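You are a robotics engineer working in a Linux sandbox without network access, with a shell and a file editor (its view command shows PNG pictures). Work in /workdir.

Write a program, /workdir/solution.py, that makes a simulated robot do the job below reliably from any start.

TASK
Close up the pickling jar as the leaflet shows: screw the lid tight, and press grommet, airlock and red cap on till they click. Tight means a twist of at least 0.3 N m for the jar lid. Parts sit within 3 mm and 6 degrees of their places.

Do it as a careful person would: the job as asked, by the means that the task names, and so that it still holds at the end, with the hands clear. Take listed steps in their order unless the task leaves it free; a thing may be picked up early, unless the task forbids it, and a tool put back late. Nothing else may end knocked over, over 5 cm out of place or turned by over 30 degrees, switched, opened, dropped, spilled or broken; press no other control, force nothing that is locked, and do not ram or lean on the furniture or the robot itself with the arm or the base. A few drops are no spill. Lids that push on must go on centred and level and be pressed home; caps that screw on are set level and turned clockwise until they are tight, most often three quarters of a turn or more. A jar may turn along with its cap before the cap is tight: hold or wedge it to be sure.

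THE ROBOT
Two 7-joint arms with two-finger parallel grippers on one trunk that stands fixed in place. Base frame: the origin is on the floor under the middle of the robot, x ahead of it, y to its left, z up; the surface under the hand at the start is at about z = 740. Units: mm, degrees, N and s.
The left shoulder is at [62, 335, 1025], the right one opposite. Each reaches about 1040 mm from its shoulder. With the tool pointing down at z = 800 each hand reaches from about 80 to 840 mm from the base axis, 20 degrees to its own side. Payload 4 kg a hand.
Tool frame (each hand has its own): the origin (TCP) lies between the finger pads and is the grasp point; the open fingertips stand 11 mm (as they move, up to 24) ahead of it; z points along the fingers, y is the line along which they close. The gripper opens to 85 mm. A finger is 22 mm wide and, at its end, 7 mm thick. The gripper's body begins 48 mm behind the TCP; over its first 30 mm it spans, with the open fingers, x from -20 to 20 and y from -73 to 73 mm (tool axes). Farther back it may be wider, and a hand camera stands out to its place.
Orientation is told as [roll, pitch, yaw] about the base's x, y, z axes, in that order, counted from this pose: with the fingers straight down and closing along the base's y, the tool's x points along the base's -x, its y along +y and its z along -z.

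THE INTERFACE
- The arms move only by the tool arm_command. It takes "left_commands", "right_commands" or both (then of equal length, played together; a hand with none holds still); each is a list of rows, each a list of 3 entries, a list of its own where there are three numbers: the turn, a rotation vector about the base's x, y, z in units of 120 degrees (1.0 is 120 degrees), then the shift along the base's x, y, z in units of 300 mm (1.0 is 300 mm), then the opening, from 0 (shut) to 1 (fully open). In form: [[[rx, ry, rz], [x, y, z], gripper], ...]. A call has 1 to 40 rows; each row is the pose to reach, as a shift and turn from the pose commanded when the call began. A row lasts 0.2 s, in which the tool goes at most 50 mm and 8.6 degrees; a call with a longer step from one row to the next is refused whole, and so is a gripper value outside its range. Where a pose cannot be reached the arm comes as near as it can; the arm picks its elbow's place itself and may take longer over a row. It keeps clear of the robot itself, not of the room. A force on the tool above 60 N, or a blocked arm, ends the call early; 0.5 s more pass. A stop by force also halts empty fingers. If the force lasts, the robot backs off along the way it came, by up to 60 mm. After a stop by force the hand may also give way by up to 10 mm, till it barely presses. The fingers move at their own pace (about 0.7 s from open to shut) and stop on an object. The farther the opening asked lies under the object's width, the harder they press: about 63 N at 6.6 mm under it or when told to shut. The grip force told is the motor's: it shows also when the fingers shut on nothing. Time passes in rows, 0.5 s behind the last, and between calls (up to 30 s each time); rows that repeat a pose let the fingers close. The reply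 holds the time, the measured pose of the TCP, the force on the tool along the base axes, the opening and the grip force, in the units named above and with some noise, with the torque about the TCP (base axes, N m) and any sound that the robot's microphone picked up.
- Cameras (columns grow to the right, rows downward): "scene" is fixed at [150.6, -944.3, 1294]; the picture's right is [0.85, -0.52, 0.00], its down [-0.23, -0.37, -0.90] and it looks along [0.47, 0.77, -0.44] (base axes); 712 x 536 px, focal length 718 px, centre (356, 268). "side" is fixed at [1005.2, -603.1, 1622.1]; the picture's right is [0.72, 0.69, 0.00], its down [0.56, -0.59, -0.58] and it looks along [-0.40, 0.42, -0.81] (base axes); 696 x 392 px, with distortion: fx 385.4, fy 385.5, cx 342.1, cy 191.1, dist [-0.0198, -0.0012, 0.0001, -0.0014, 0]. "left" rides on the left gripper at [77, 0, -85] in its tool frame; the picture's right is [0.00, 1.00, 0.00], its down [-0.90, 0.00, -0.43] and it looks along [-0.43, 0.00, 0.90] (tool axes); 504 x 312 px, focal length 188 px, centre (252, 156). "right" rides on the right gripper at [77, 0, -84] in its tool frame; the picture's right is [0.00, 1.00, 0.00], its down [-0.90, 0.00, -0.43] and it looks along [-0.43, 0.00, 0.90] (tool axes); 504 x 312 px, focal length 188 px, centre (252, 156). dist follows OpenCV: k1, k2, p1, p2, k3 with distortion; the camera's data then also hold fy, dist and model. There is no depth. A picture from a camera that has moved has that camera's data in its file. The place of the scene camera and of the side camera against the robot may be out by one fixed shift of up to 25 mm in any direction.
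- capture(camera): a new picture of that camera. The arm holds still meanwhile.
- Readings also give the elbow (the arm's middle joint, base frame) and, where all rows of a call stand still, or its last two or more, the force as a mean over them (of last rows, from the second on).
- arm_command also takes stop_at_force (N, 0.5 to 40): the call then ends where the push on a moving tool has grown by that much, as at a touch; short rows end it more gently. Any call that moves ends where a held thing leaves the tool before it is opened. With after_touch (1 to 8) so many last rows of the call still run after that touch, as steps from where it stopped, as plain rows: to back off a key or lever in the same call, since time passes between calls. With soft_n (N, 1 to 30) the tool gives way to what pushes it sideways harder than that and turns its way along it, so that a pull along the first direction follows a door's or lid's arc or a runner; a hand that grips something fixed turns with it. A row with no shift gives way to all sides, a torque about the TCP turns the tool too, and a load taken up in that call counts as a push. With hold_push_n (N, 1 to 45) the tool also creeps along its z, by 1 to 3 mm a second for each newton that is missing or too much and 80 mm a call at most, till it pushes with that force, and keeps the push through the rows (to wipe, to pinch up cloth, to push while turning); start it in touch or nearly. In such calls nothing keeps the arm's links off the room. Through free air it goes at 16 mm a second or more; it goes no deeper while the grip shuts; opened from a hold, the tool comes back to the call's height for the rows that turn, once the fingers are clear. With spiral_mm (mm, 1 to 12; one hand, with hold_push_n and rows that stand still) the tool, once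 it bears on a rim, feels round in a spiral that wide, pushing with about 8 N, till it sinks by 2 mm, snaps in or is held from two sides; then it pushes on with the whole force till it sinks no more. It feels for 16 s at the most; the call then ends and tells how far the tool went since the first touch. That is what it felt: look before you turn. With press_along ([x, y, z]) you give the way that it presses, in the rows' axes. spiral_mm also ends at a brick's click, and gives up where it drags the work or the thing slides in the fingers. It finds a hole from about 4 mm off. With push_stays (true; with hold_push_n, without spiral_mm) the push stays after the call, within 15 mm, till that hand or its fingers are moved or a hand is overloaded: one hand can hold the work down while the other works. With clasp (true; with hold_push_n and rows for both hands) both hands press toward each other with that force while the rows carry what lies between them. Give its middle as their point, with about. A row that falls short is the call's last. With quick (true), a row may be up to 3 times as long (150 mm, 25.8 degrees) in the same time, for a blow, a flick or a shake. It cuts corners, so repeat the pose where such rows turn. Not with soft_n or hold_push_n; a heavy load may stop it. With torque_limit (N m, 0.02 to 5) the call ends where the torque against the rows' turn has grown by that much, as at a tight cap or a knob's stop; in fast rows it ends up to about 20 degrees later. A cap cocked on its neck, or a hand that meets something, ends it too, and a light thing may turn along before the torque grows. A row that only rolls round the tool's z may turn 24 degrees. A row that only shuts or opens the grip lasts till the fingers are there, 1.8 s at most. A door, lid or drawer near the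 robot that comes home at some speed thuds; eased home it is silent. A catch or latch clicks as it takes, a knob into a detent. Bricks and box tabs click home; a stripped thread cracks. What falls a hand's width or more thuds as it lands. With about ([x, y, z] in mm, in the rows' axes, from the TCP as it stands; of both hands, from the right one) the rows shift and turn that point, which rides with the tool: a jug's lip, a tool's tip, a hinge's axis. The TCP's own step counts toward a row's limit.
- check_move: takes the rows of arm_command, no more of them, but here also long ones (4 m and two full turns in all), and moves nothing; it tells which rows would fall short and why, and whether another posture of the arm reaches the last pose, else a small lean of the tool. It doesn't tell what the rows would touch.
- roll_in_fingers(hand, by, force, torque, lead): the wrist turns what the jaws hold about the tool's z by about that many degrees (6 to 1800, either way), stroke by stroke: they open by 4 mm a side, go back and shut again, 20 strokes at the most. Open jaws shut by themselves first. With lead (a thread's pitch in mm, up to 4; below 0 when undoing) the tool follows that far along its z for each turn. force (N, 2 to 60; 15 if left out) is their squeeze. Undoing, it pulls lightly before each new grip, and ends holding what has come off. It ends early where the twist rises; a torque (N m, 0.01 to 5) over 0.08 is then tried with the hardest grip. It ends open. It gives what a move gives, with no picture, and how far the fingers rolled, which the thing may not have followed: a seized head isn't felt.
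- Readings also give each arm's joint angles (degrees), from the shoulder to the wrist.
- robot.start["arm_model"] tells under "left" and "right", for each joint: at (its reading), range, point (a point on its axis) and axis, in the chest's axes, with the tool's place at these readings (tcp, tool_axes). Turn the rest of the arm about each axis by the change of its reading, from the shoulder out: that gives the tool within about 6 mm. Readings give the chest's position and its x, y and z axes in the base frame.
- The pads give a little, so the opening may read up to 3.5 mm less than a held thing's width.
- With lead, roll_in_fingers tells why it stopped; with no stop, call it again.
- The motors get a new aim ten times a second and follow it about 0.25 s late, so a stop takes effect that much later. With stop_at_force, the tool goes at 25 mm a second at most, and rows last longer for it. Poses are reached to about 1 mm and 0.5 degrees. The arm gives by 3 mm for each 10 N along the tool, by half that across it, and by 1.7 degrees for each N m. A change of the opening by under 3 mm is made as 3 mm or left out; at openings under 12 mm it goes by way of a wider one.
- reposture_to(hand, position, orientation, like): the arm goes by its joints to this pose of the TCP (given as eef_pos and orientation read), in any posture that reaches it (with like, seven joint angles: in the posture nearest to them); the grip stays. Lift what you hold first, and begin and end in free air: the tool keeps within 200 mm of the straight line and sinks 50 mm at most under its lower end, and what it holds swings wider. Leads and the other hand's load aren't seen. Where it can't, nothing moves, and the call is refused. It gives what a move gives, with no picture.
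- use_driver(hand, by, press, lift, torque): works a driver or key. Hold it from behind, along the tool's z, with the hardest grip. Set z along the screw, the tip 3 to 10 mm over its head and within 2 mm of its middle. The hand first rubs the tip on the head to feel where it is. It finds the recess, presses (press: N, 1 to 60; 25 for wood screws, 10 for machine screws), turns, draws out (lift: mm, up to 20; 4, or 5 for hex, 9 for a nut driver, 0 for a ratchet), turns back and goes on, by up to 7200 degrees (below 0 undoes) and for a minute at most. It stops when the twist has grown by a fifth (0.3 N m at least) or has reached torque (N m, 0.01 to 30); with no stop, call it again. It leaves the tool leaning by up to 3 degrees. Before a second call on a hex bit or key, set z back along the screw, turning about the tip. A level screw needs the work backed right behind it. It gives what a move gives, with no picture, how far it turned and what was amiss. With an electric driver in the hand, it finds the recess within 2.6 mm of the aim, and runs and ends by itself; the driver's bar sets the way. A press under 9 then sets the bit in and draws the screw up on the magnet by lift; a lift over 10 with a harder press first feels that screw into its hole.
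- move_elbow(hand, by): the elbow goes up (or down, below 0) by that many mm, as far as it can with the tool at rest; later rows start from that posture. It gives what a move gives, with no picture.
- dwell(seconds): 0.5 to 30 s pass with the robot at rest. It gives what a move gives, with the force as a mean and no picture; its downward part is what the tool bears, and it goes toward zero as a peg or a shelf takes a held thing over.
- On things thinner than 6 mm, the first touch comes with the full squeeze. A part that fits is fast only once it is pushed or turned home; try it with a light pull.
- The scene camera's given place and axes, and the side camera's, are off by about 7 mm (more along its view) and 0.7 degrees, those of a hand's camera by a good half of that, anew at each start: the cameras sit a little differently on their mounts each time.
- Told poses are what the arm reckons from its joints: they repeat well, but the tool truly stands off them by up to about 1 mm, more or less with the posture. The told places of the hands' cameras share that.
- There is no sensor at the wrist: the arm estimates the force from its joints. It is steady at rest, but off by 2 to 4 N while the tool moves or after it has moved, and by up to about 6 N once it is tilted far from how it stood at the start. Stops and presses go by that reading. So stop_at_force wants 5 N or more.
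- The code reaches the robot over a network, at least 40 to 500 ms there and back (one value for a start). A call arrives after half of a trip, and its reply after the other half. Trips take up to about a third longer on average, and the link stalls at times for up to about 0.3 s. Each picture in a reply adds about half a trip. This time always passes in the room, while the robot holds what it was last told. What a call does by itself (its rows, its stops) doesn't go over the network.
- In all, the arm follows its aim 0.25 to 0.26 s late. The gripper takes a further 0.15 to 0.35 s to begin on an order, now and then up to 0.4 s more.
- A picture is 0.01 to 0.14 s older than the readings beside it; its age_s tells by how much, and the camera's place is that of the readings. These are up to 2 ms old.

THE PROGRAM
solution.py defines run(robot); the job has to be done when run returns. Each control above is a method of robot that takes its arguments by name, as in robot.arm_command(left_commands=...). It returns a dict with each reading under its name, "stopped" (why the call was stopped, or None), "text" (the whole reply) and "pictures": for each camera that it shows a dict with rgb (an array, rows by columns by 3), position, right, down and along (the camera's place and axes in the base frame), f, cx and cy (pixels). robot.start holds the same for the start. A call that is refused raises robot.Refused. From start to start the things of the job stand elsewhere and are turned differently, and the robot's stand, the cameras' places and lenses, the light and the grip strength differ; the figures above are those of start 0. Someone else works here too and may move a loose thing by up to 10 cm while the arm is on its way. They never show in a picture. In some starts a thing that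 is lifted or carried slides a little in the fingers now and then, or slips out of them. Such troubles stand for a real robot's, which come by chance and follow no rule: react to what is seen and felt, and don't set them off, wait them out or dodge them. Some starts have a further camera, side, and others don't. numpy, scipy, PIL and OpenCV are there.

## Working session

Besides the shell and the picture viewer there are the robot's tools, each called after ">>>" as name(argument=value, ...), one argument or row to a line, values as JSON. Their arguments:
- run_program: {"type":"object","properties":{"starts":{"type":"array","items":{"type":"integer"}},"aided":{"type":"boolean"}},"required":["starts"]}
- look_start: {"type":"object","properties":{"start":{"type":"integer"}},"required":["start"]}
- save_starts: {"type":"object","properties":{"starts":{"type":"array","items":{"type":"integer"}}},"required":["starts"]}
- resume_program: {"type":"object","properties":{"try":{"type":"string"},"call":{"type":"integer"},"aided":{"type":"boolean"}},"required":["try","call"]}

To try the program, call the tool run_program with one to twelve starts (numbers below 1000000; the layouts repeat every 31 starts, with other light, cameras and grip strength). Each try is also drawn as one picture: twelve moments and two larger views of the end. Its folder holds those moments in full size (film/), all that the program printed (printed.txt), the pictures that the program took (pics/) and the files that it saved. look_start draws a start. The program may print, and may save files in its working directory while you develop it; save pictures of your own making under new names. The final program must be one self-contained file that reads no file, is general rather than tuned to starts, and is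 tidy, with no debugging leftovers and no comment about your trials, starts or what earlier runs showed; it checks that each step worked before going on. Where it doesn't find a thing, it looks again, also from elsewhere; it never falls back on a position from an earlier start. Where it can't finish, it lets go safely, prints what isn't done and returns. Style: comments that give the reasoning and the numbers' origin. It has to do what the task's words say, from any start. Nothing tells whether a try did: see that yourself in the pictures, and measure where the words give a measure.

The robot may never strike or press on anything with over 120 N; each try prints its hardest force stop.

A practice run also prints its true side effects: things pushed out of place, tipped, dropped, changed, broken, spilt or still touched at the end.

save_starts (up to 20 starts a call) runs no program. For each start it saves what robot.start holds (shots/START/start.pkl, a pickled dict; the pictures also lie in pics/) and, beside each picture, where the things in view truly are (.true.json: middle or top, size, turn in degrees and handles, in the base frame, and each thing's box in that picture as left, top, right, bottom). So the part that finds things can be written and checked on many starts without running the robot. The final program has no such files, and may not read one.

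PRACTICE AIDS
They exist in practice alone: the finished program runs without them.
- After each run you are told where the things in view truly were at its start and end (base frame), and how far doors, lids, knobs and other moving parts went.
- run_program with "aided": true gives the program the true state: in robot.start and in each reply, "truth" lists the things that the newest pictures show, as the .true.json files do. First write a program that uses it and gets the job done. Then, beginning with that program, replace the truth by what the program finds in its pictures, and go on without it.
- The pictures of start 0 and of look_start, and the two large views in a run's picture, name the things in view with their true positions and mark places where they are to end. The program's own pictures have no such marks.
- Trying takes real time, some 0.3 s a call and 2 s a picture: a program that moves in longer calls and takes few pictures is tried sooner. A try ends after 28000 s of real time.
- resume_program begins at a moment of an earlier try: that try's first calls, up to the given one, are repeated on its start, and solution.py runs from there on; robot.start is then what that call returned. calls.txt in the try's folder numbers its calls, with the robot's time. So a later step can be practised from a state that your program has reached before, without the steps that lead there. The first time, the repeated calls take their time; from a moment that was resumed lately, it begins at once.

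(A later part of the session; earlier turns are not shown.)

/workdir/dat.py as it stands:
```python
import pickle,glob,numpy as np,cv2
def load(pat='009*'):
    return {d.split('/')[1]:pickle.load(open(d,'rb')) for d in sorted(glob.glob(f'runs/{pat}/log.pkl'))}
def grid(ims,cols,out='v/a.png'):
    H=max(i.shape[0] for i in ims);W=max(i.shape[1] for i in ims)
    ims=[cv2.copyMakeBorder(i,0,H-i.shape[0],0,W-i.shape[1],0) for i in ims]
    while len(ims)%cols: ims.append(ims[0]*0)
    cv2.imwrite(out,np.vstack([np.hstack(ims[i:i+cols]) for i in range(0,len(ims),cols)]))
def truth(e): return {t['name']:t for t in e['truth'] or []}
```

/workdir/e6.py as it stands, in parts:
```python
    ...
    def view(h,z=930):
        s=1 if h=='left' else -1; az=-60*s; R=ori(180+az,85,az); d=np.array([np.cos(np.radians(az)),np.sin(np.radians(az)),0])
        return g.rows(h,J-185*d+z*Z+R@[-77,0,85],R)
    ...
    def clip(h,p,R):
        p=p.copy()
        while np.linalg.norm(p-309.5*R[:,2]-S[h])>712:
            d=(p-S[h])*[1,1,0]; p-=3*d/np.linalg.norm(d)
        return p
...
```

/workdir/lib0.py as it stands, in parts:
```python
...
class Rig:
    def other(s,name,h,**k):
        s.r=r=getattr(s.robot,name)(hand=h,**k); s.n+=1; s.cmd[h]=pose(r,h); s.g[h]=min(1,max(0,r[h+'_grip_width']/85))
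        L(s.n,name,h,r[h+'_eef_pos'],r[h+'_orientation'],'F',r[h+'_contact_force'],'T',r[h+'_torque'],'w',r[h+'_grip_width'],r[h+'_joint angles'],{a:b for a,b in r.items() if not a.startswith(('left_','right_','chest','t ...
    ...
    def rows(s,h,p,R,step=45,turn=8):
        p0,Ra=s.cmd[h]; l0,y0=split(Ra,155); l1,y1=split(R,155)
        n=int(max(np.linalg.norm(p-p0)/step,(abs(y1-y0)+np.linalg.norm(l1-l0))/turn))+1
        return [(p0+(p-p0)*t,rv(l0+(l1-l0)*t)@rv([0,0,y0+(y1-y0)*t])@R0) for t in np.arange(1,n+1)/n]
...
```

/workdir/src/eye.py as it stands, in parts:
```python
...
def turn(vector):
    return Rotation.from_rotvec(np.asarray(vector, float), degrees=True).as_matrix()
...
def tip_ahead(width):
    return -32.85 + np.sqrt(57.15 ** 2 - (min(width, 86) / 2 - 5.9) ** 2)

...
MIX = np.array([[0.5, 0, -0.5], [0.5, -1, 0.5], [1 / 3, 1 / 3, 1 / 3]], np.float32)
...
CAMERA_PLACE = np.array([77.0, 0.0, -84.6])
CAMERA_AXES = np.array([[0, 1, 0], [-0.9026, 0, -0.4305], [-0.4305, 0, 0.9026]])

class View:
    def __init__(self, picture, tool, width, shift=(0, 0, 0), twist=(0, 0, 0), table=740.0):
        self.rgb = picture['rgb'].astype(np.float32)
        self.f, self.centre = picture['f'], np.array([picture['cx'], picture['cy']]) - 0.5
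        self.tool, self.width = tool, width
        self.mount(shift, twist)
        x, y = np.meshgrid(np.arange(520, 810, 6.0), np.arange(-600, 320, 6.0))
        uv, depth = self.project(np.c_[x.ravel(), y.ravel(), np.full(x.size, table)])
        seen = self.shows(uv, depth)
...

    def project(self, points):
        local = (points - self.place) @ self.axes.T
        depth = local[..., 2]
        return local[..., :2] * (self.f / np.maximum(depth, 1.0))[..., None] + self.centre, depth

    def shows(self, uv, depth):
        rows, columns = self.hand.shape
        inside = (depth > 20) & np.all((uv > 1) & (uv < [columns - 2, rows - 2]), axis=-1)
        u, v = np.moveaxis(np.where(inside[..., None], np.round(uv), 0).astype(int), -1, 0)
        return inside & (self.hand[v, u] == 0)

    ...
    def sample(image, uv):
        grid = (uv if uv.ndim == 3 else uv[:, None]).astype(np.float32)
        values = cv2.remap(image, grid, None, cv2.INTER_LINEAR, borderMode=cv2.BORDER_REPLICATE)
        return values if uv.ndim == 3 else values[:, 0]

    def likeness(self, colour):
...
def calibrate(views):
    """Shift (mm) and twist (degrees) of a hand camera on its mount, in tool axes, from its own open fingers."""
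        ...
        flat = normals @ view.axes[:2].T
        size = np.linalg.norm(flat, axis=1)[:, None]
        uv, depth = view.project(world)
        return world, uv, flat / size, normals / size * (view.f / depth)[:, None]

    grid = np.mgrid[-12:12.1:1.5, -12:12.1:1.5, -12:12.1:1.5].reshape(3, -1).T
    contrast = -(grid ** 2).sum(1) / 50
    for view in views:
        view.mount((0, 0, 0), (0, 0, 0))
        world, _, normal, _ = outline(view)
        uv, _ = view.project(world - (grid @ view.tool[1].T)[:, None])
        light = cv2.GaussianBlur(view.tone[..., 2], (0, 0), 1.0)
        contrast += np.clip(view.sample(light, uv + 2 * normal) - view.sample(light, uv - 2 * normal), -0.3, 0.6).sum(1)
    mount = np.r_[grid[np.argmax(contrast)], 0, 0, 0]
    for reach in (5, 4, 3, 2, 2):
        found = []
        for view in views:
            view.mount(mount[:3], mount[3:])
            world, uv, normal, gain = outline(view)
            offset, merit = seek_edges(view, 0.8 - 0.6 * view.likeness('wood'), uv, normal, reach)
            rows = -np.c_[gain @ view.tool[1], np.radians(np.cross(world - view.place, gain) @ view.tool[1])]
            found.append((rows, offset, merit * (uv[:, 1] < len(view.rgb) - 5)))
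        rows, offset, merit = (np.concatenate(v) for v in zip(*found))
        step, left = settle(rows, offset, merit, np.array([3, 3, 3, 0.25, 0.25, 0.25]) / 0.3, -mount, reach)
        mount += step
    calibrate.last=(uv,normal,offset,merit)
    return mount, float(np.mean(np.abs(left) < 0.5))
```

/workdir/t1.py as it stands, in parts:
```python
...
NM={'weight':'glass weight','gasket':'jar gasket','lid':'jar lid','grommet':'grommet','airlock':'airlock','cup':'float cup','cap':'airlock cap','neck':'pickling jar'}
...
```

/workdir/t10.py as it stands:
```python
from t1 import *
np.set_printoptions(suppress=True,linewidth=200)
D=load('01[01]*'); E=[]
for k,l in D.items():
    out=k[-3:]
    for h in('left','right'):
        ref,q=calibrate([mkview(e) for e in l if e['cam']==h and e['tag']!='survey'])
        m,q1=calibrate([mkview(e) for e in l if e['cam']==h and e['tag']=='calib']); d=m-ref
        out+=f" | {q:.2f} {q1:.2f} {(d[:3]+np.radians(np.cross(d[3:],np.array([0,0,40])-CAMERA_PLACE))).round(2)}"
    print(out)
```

View /workdir/v/a.png

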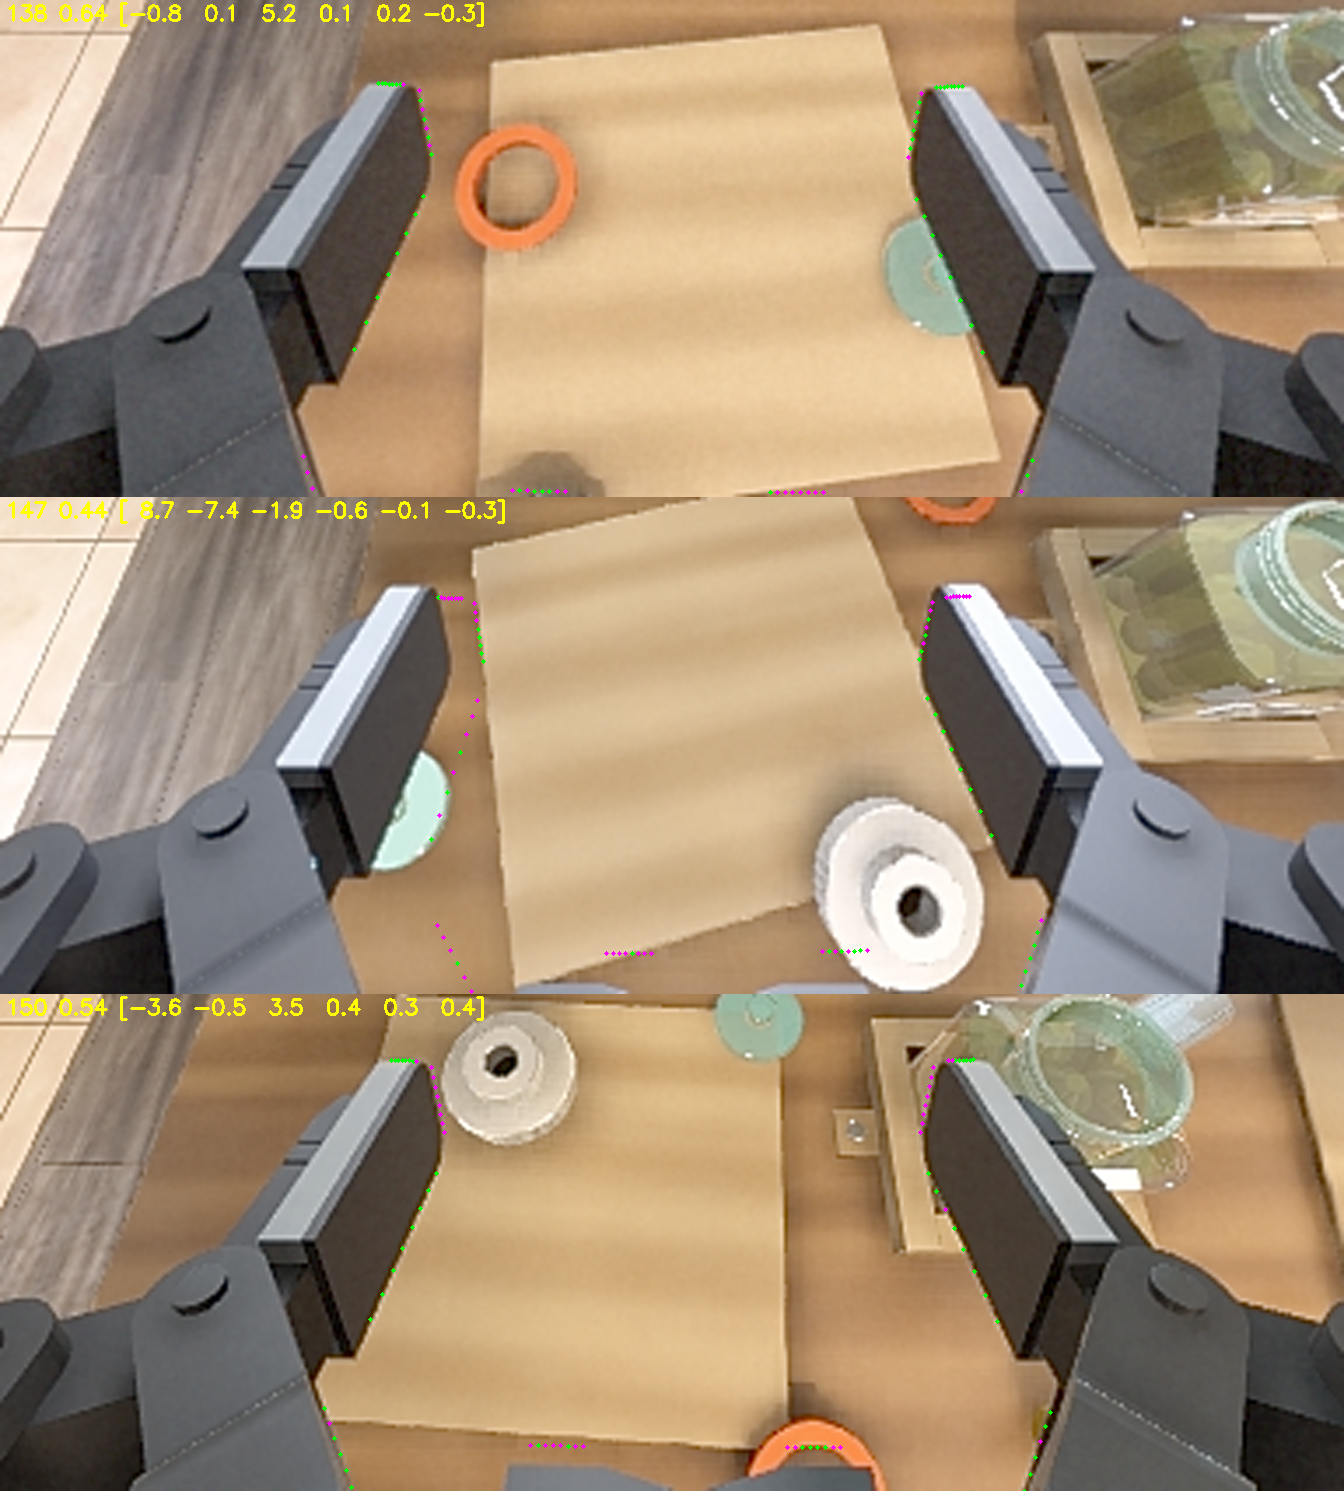

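```bash
cd /workdir
python - <<'E'
import pickle,numpy as np
s=pickle.load(open('shots/0/start.pkl','rb'))
m=s['arm_model']['right']
for k,v in m.items(): print(k,np.round(v,1).tolist())
print([k for k in s])
E
cp src/eye.py src/eye_v1.py
python - <<'E'
import re
s=open('/workdir/src/eye.py').read()
a=s.index('class View:'); b=s.index('    def project(self')
s=s[:a]+'''def hand_pieces(width):
    """The hand as convex blocks in its tool frame, each a ring of four corners at either side in x."""
    y, z = width / 2, tip_ahead(width)
    finger = [(-11, 11, [(y, z), (y + 7.5, z), (y + 7.5, z - 38), (y, z - 38)]),
              (-8, 8, [(y + 6, z - 2), (y + 14, z - 14), (y + 20, z - 42), (y + 4, z - 42)]),
              (-20, 20, [(y + 1, z - 42), (y + 13, z - 35), (26, -84), (6, -76)]),
              (-14, 14, [(y + 10, z - 38), (y + 31, z - 48), (y / 2 + 52, -92), (25, -92)])]
    blocks = finger + [(a, b, [(-u, v) for u, v in ring]) for a, b, ring in finger] + [
        (a, b, [(-half, front), (half, front), (half, rear), (-half, rear)]) for a, b, half, front, rear in (
            (-12, 12, 20, -48, -75), (-30, 30, 34, -72, -100), (-38, 38, 38, -100, -150), (-46, 46, 46, -150, -340),
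            (40, 100, 23, -72, -125), (40, 78, 46, -150, -190))]
    return np.array([[[(x, *corner) for corner in ring] for x in (a, b)] for a, b, ring in blocks], float)


class View:
    def __init__(self, picture, hands, mount=np.zeros(6), table=740.0):
        """hands: place, axes and opening of the hand that carries the camera, then of the other."""
        self.rgb = picture['rgb'].astype(np.float32)
        self.f, self.centre = picture['f'], np.array([picture['cx'], picture['cy']]) - 0.5
        self.hands, self.tool = hands, hands[0][:2]
        self.mount(mount)
        x, y = np.meshgrid(np.arange(520, 810, 6.0), np.arange(-600, 320, 6.0))
        uv, depth = self.project(np.c_[x.ravel(), y.ravel(), np.full(x.size, table)])
        seen = self.shows(uv, depth)
        tone = np.log(self.rgb + 10) @ MIX.T
        wood = self.sample(tone, uv[seen]) if seen.sum() > 30 else tone.reshape(-1, 3)
        self.tone = tone - np.median(wood, axis=0)
        self.maps = {}

    def mount(self, mount):
        place, axes = self.tool
        self.place = place + axes @ (CAMERA_PLACE + mount[:3])
        self.axes = CAMERA_AXES @ (axes @ turn(mount[3:])).T
        self.hand = np.zeros(self.rgb.shape[:2], np.uint8)
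        for place, axes, width in self.hands:
            for piece in hand_pieces(width):
                uv, depth = self.project(place + piece.reshape(-1, 3) @ axes.T)
                if depth.min() > 8:
                    cv2.fillConvexPoly(self.hand, cv2.convexHull(np.round(uv).astype(np.int32)), 1)
        self.hand = cv2.dilate(self.hand, np.ones((3, 3), np.uint8))

'''+s[b:]
s=s.replace("view.mount((0, 0, 0), (0, 0, 0))","view.mount(np.zeros(6))").replace("view.mount(mount[:3], mount[3:])","view.mount(mount)")
s=s.replace("""        light = cv2.GaussianBlur(view.tone[..., 2], (0, 0), 1.0)
        contrast += np.clip(view.sample(light, uv + 2 * normal) - view.sample(light, uv - 2 * normal), -0.3, 0.6).sum(1)
""","""        wood = cv2.GaussianBlur(view.likeness('wood'), (0, 0), 1.0)
        contrast += (view.sample(wood, uv + 2 * normal) - view.sample(wood, uv - 2 * normal)).sum(1)
""")
s=s.replace("""            found.append((rows, offset, merit * (uv[:, 1] < len(view.rgb) - 5)))
""","""            inside = uv[:, 1] < len(view.rgb) - 5
            found.append((rows[inside], offset[inside], merit[inside]))
""")
s=s.replace("    calibrate.last=(uv,normal,offset,merit)\n","")
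open('/workdir/src/eye.py','w').write(s)
E
cat > cal.py <<'E'
from dat import *
exec(open('src/eye.py').read())
def mkview(e,mount=np.zeros(6)):
    h=e['cam']; o='left' if h=='right' else 'right'
    return View(e['pic'],[(*e[k],e['w'][k]) for k in(h,o)],mount)
def mounts(l): return {h:calibrate([mkview(e) for e in l if e['cam']==h and e['tag']!='survey' and e['w'][h]>84])[0] for h in('left','right')}
E
python t10.py
cat > t12.py <<'E'
from t1 import *
l=load('008_start64')['008_start64']; ims=[]
for e in l:
    if e['tag'] in('lid over','airlock over','cup over','cap over'):
        try: m=calibrate([mkview(x) for x in l if x['cam']==e['cam'] and x['w'][e['cam']]>84])[0]
        except Exception as x: m=np.zeros(6)
        v=mkview(e,m); im=cv2.resize((255*(v.rgb[...,::-1]/255)**.7).astype('u1'),None,fx=1.5,fy=1.5,interpolation=cv2.INTER_CUBIC)
        c,_=cv2.findContours(cv2.resize(v.hand,None,fx=1.5,fy=1.5,interpolation=0),1,1); cv2.drawContours(im,c,-1,(0,255,0),1); ims.append(im)
grid(ims[:6],2)
E
python t12.py
```

```text
at [29.6, 25.8, 53.1, 87.2, -20.8, 77.5, -154.7]
range [[-175.0, 175.0], [-126.0, 126.0], [-175.0, 175.0], [2.0, 145.0], [-175.0, 175.0], [-117.0, 117.0], [-175.0, 175.0]]
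point [[60.0, -330.0, -128.4], [62.7, -334.7, 0.0], [145.2, -295.0, 189.5], [226.8, -244.3, 376.8], [413.0, -325.4, 329.5], [506.6, -369.3, 306.7], [506.8, -369.3, 139.2]]
axis [[0.0, 0.0, 1.0], [-0.5, 0.9, 0.0], [-0.4, -0.2, -0.9], [0.3, 0.9, -0.3], [-0.9, 0.4, 0.2], [0.4, 0.9, -0.0], [-0.0, 0.0, 1.0]]
136 | 0.90 0.91 [-0.52  0.04 -0.08] | 0.91 0.97 [-0.46 -0.03 -0.12]
137 | 0.86 0.86 [-0.26  0.07 -0.35] | 0.91 0.93 [-0.45  0.01 -0.19]
138 | 0.90 0.88 [-0.1  -0.12 -0.39] | 0.95 0.95 [-0.29 -0.06 -0.07]
139 | 0.93 0.88 [-0.28  0.08 -0.13] | 0.94 0.91 [-0.   -0.05 -0.31]
140 | 0.92 0.94 [-0.32  0.09 -0.16] | 0.93 0.95 [-0.04  0.   -0.16]
141 | 0.94 0.96 [ 0.25  0.06 -0.05] | 0.95 1.00 [-0.09  0.04  0.01]
142 | 0.94 0.95 [-0.44  0.02 -0.15] | 0.93 0.94 [-0.27  0.03  0.04]
143 | 0.67 0.64 [-0.05  0.14 -0.26] | 0.96 1.00 [-0.12 -0.02 -0.07]
144 | 0.97 0.93 [-0.37  0.07 -0.12] | 0.90 0.97 [-0.41 -0.01 -0.07]
145 | 0.93 0.94 [-0.03  0.11 -0.18] | 0.91 0.93 [-0.34 -0.02 -0.12]
146 | 0.95 0.97 [-0.28  0.03 -0.11] | 0.90 0.92 [-0.36  0.04 -0.08]
147 | 0.90 1.00 [-0.31  0.04 -0.11] | 0.93 0.95 [-0.15  0.01 -0.15]
148 | 0.97 0.89 [-0.09  0.06 -0.01] | 0.94 0.99 [-0.06 -0.01  0.02]
149 | 0.97 0.95 [-0.26  0.06 -0.04] | 0.91 1.00 [-0.07 -0.04 -0.01]
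150 | 0.89 0.90 [-0.48  0.03 -0.05] | 0.95 1.00 [-0.35  0.02 -0.2 ]
151 | 0.95 0.92 [-0.21  0.04 -0.03] | 0.89 1.00 [-0.31  0.03 -0.02]
152 | 0.88 0.90 [-0.98 -0.09 -0.25] | 0.92 0.94 [-0.37 -0.06 -0.19]
153 | 0.96 0.95 [-0.44  0.01 -0.12] | 0.89 0.99 [-0.21 -0.04 -0.04]
154 | 0.77 0.91 [-0.57  0.12 -0.21] | 0.94 1.00 [-0.17 -0.01 -0.04]Traceback (most recent call last):
  File "<stdin>", line 4, in <module>
    return _wrapfunc(a, 'round', decimals=decimals, out=out)
    return _wrapit(obj, method, *args, **kwds)
    result = getattr(arr, method)(*args, **kwds)
numpy._core._exceptions._UFuncOutputCastingError: Cannot cast ufunc 'multiply' output from dtype('float64') to dtype('bool') with casting rule 'same_kind'
Traceback (most recent call last):
  File "/workdir/t12.py", line 2, in <module>
    l=load('008_start64')['008_start64']; ims=[]
      ~~~~~~~~~~~~~~~~~~~^^^^^^^^^^^^^^^
KeyError: '008_start64'
```

View /workdir/v/a.png

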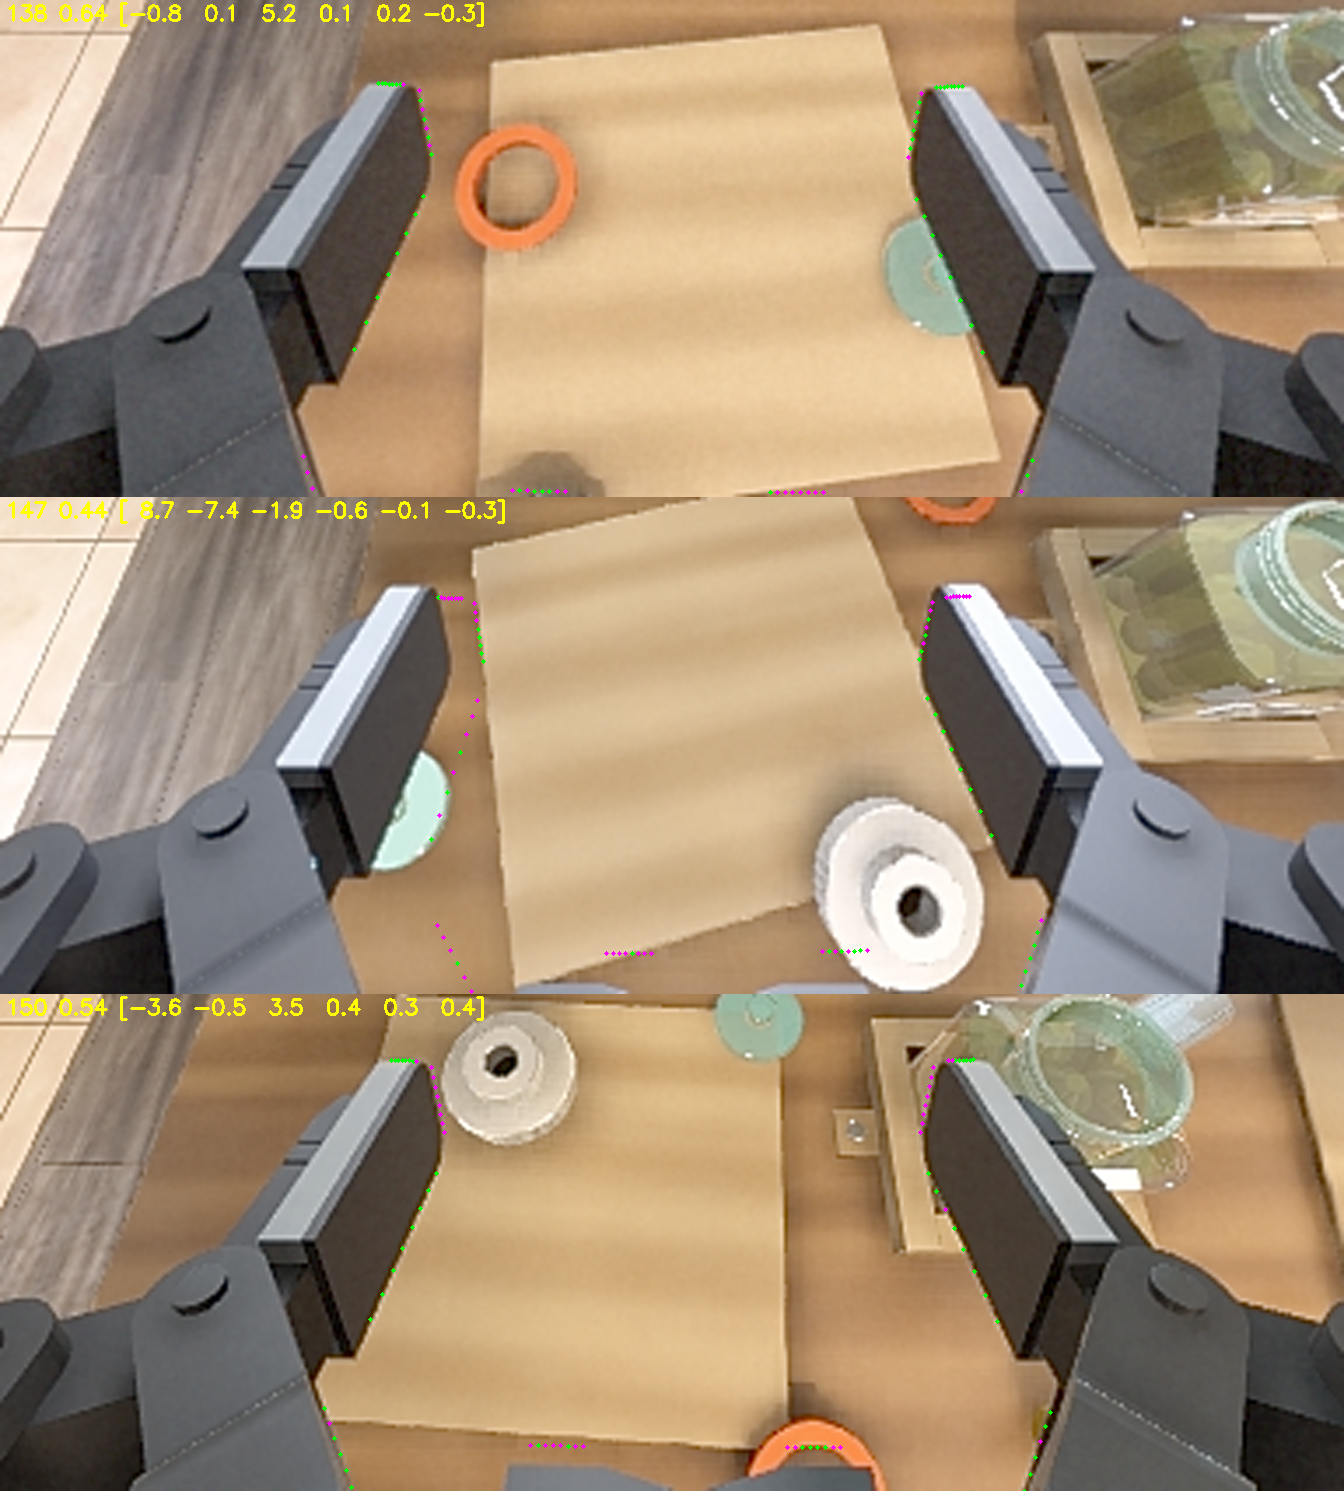

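```bash
cd /workdir && ls -la runs/00[4-8]*/ | grep -E "runs|pkl"; python - <<'E'
import pickle,glob
for f in sorted(glob.glob('runs/00[4-8]*/log.pkl')):
    l=pickle.load(open(f,'rb')); print(f,len(l),list(l[0].keys()) if f.count('008') else '', [e['cam'][0]+':'+e['tag'] for e in l][:60] if '008' in f else '')
E
```

```text
runs/004_start0/:
runs/005_start0/:
-rw-r--r--  1 agent agent 5688595 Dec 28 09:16 log.pkl
runs/006_start0/:
-rw-r--r--  1 agent agent 5690049 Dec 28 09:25 log.pkl
runs/006_start2/:
-rw-r--r--  1 agent agent 2843741 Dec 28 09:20 log.pkl
runs/007_start2/:
-rw-r--r--  1 agent agent 16607320 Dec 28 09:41 log.pkl
runs/007_start33/:
-rw-r--r--  1 agent agent 17082978 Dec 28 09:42 log.pkl
runs/008_start2/:
-rw-r--r--  1 agent agent 24195112 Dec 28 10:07 log.pkl
runs/008_start33/:
-rw-r--r--  1 agent agent 27514869 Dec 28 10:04 log.pkl
runs/008_start64/:
runs/008_start95/:
-rw-r--r--  1 agent agent 26566158 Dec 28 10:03 log.pkl
runs/005_start0/log.pkl 12  
runs/006_start0/log.pkl 12  
runs/006_start2/log.pkl 6  
runs/007_start2/log.pkl 35  
runs/007_start33/log.pkl 36  
runs/008_start2/log.pkl 51 ['tag', 'cam', 'pic', 'left', 'right', 'w', 'truth'] ['l:jar gasket', 'l:gasket held', 'r:gasket over', 'l:gasket over', 'r:gasket in', 'l:gasket in', 'r:gasket done', 'l:gasket done', 'l:jar lid', 'r:lid over', 'l:lid over', 'r:lid in', 'l:lid set', 'l:lid before', 'l:lid rolled', 'l:lid rolled', 'r:lid done', 'r:grommet', 'r:grommet over', 'l:grommet in', 'l:grommet done', 'r:airlock', 'r:airlock', 'r:airlock held', 'r:airlock over', 'l:airlock over', 'l:airlock over2', 'l:airlock in', 'l:airlock pushed', 'l:airlock pushed', 'l:airlock pushed', 'l:airlock pushed', 'l:airlock done', 'r:airlock done', 'r:float cup', 'r:cup over', 'l:cup over', 'l:cup in', 'r:cup in',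 'l:cup done', 'r:cup done', 'r:airlock cap', 'r:cap over', 'l:cap over', 'l:cap in', 'l:cap pushed', 'l:cap pushed', 'l:cap pushed', 'l:cap pushed', 'l:cap done', 'r:cap done']
runs/008_start33/log.pkl 58 ['tag', 'cam', 'pic', 'left', 'right', 'w', 'truth'] ['l:jar gasket', 'l:gasket held', 'r:gasket over', 'l:gasket over', 'r:gasket in', 'l:gasket in', 'r:gasket done', 'l:gasket done', 'l:jar lid', 'r:lid over', 'l:lid over', 'r:lid in', 'l:lid set', 'l:lid before', 'l:lid turn', 'l:lid turn', 'l:lid turn', 'l:lid turn', 'l:lid turn', 'l:lid turn', 'l:lid turn', 'l:lid turn', 'l:lid turn', 'l:lid turn', 'l:lid turn', 'r:lid done', 'r:grommet', 'r:grommet over', 'l:grommet in', 'l:grommet done', 'r:airlock', 'r:airlock held', 'r:airlock over', 'l:airlock over', 'l:airlock over2', 'l:airlock in', 'l:airlock pushed', 'l:airlock pushed', 'l:airlock pushed', 'l:airlock pushed', 'l:airlock done', 'r:airlock done', 'r:float cup', 'r:cup over', 'l:cup over', 'l:cup in', 'r:cup in', 'l:cup done', 'r:cup done', 'r:airlock cap', 'r:cap over', 'l:cap over', 'l:cap in', 'l:cap let go', 'l:cap pushed', 'l:cap pushed', 'l:cap done', 'r:cap done']
runs/008_start95/log.pkl 56 ['tag', 'cam', 'pic', 'left', 'right', 'w', 'truth'] ['l:jar gasket', 'l:gasket held', 'r:gasket over', 'l:gasket over', 'r:gasket in', 'l:gasket in', 'r:gasket done', 'l:gasket done', 'l:jar lid', 'r:lid over', 'l:lid over', 'r:lid in', 'l:lid set', 'l:lid before', 'l:lid turn', 'l:lid turn', 'l:lid turn', 'l:lid turn', 'l:lid turn', 'l:lid turn', 'l:lid turn', 'l:lid turn', 'l:lid turn', 'l:lid turn', 'l:lid turn', 'r:lid done', 'r:grommet', 'r:grommet over', 'l:grommet in', 'l:grommet done', 'r:airlock', 'r:airlock held', 'r:airlock over', 'l:airlock over', 'l:airlock over2', 'l:airlock in', 'l:airlock pushed',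 'l:airlock pushed', 'l:airlock done', 'r:airlock done', 'r:float cup', 'r:cup over', 'l:cup over', 'l:cup in', 'r:cup in', 'l:cup done', 'r:cup done', 'r:airlock cap', 'r:cap over', 'l:cap over', 'l:cap in', 'l:cap let go', 'l:cap pushed', 'l:cap pushed', 'l:cap done', 'r:cap done']
```

```bash
cd /workdir && cat > t12.py <<'E'
from t1 import *
l=load('008_start95')['008_start95']; ims=[]
M={}
for h in('left','right'):
    M[h],q=calibrate([mkview(x) for x in l if x['cam']==h and x['w'][h]>84]); print(h,M[h].round(1),q)
for e in l:
    if e['tag'] in('gasket over','lid over','airlock over','cup over','cap over'):
        v=mkview(e,M[e['cam']]); im=cv2.resize((255*(v.rgb[...,::-1]/255)**.7).astype('u1'),None,fx=1.5,fy=1.5,interpolation=cv2.INTER_CUBIC)
        c,_=cv2.findContours(cv2.resize(v.hand,None,fx=1.5,fy=1.5,interpolation=0),1,1); cv2.drawContours(im,c,-1,(0,255,0),1); ims.append(im)
grid(ims[:8],2)
E
python t12.py
```

```text
Traceback (most recent call last):
  File "/workdir/t12.py", line 5, in <module>
    M[h],q=calibrate([mkview(x) for x in l if x['cam']==h and x['w'][h]>84]); print(h,M[h].round(1),q)
           ~~~~~~~~~^^^^^^^^^^^^^^^^^^^^^^^^^^^^^^^^^^^^^^^^^^^^^^^^^^^^^^^^
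  File "<string>", line 298, in calibrate
ValueError: not enough values to unpack (expected 3, got 0)
```

View /workdir/v/a.png

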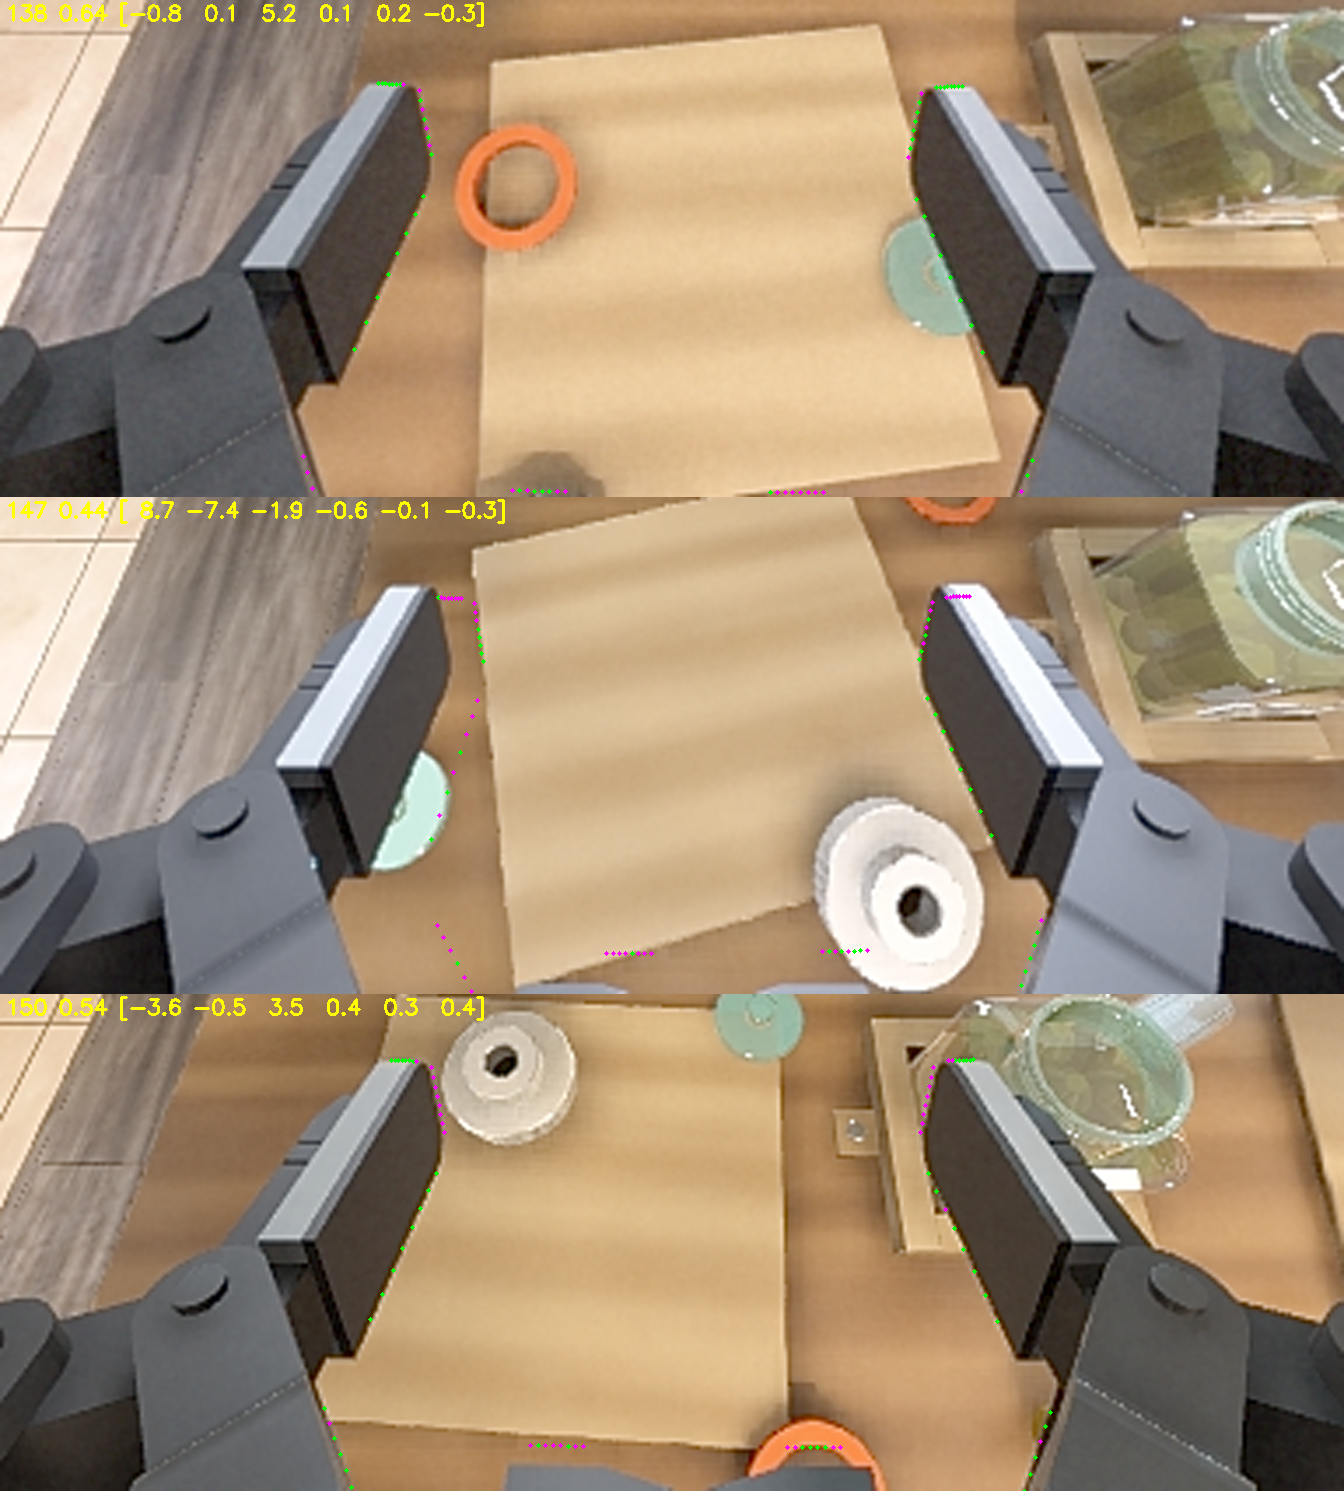

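```bash
cd /workdir && rm v/a.png && sed -i "s/    M\[h\],q=calibrate.*/    es=[mkview(x) for x in l if x['cam']==h and x['w'][h]>84]; M[h]=calibrate(es)[0] if es else np.zeros(6); print(h,M[h].round(1))/" t12.py && python t12.py && ls v/a.png
```

```text
left [0. 0. 0. 0. 0. 0.]
right [-0.5 -3.7 -4.9  0.3  0.1 -0.1]
v/a.png
```

View /workdir/v/a.png

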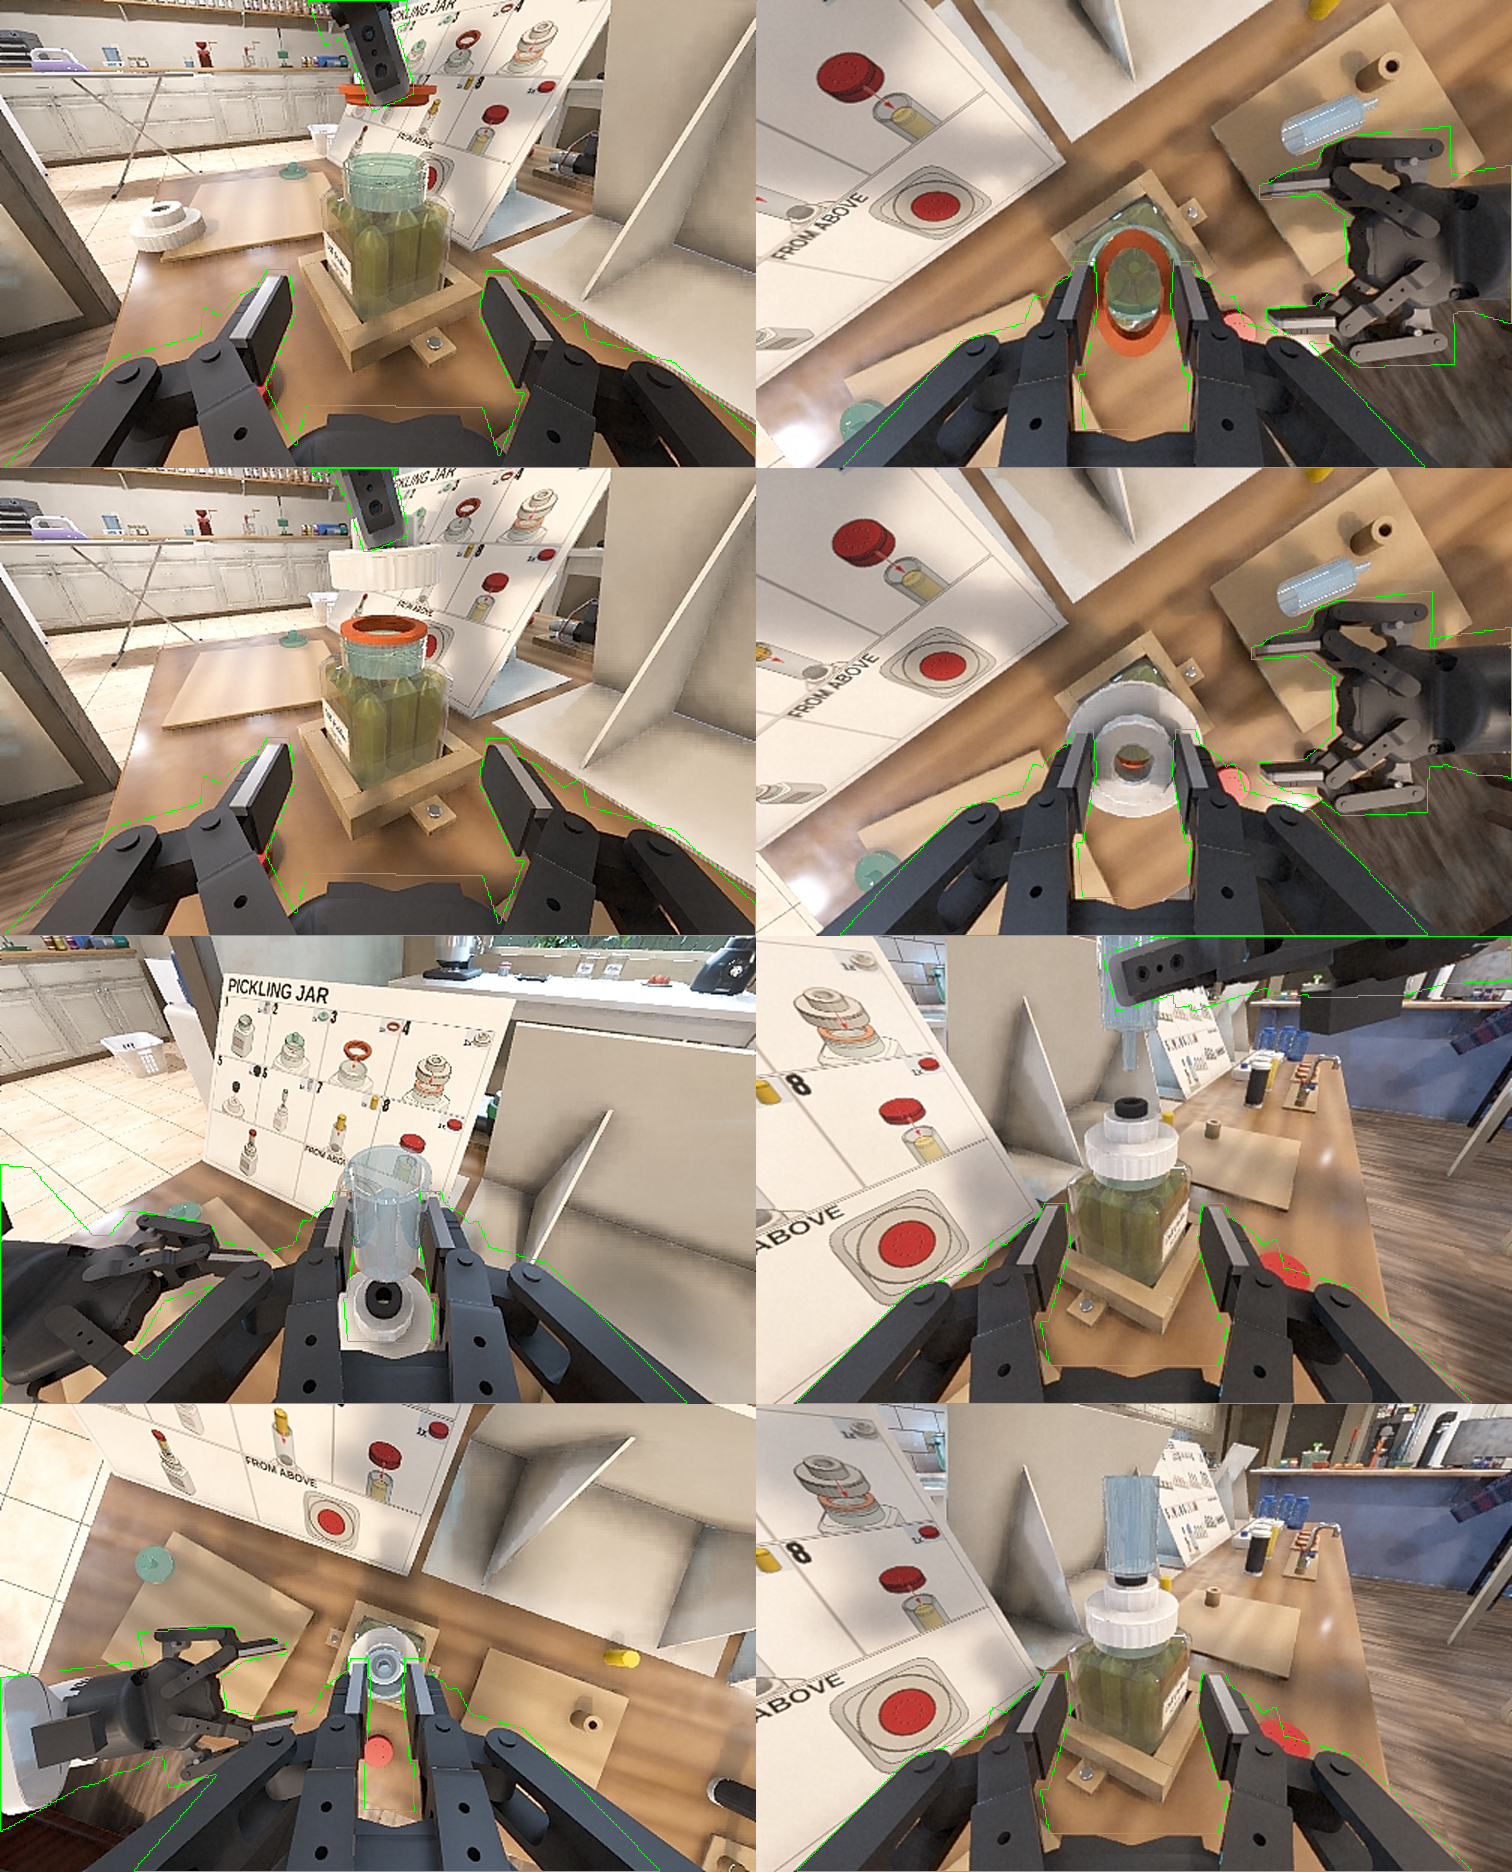

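```bash
cd /workdir && sed -i 's/            (40, 100, 23, -72, -125), (40, 78, 46, -150, -190))\]/            (40, 100, 23, -72, -125), (40, 78, 46, -150, -190), (-60, -30, 20, -85, -140))]/' src/eye.py && cat > t13.py <<'E'
from t1 import *
D=load('0[01][901]*'); ims=[]
for n,ks in(('cup','128 144 145 149 154 130'),('grommet','145 147 154 130 136 150')):
  for k,l in D.items():
    if k[-3:] not in ks: continue
    M=mounts(l); N=NM[n]
    es=[e for e in l if e['tag'].endswith(N)]
    for e in es:
        t=truth(e).get(N); v=mkview(e,M[e['cam']]); uv,z=v.project(np.array(t['centre'],float))
        s=int(50*v.f/z); im=cv2.resize(cv2.getRectSubPix((255*(v.rgb[...,::-1]/255)**(.6 if n=='grommet' else 1)).astype('f4'),(s,s),tuple(map(float,uv))),(220,220),interpolation=cv2.INTER_CUBIC).clip(0,255).astype('u1')
        cv2.putText(im,f"{k[-3:]} t{t['tilt']} y{t['yaw']}",(2,14),0,.5,(0,255,255),1); ims.append(im)
grid(ims,6)
E
python t13.py
```

```text
(no output)
```

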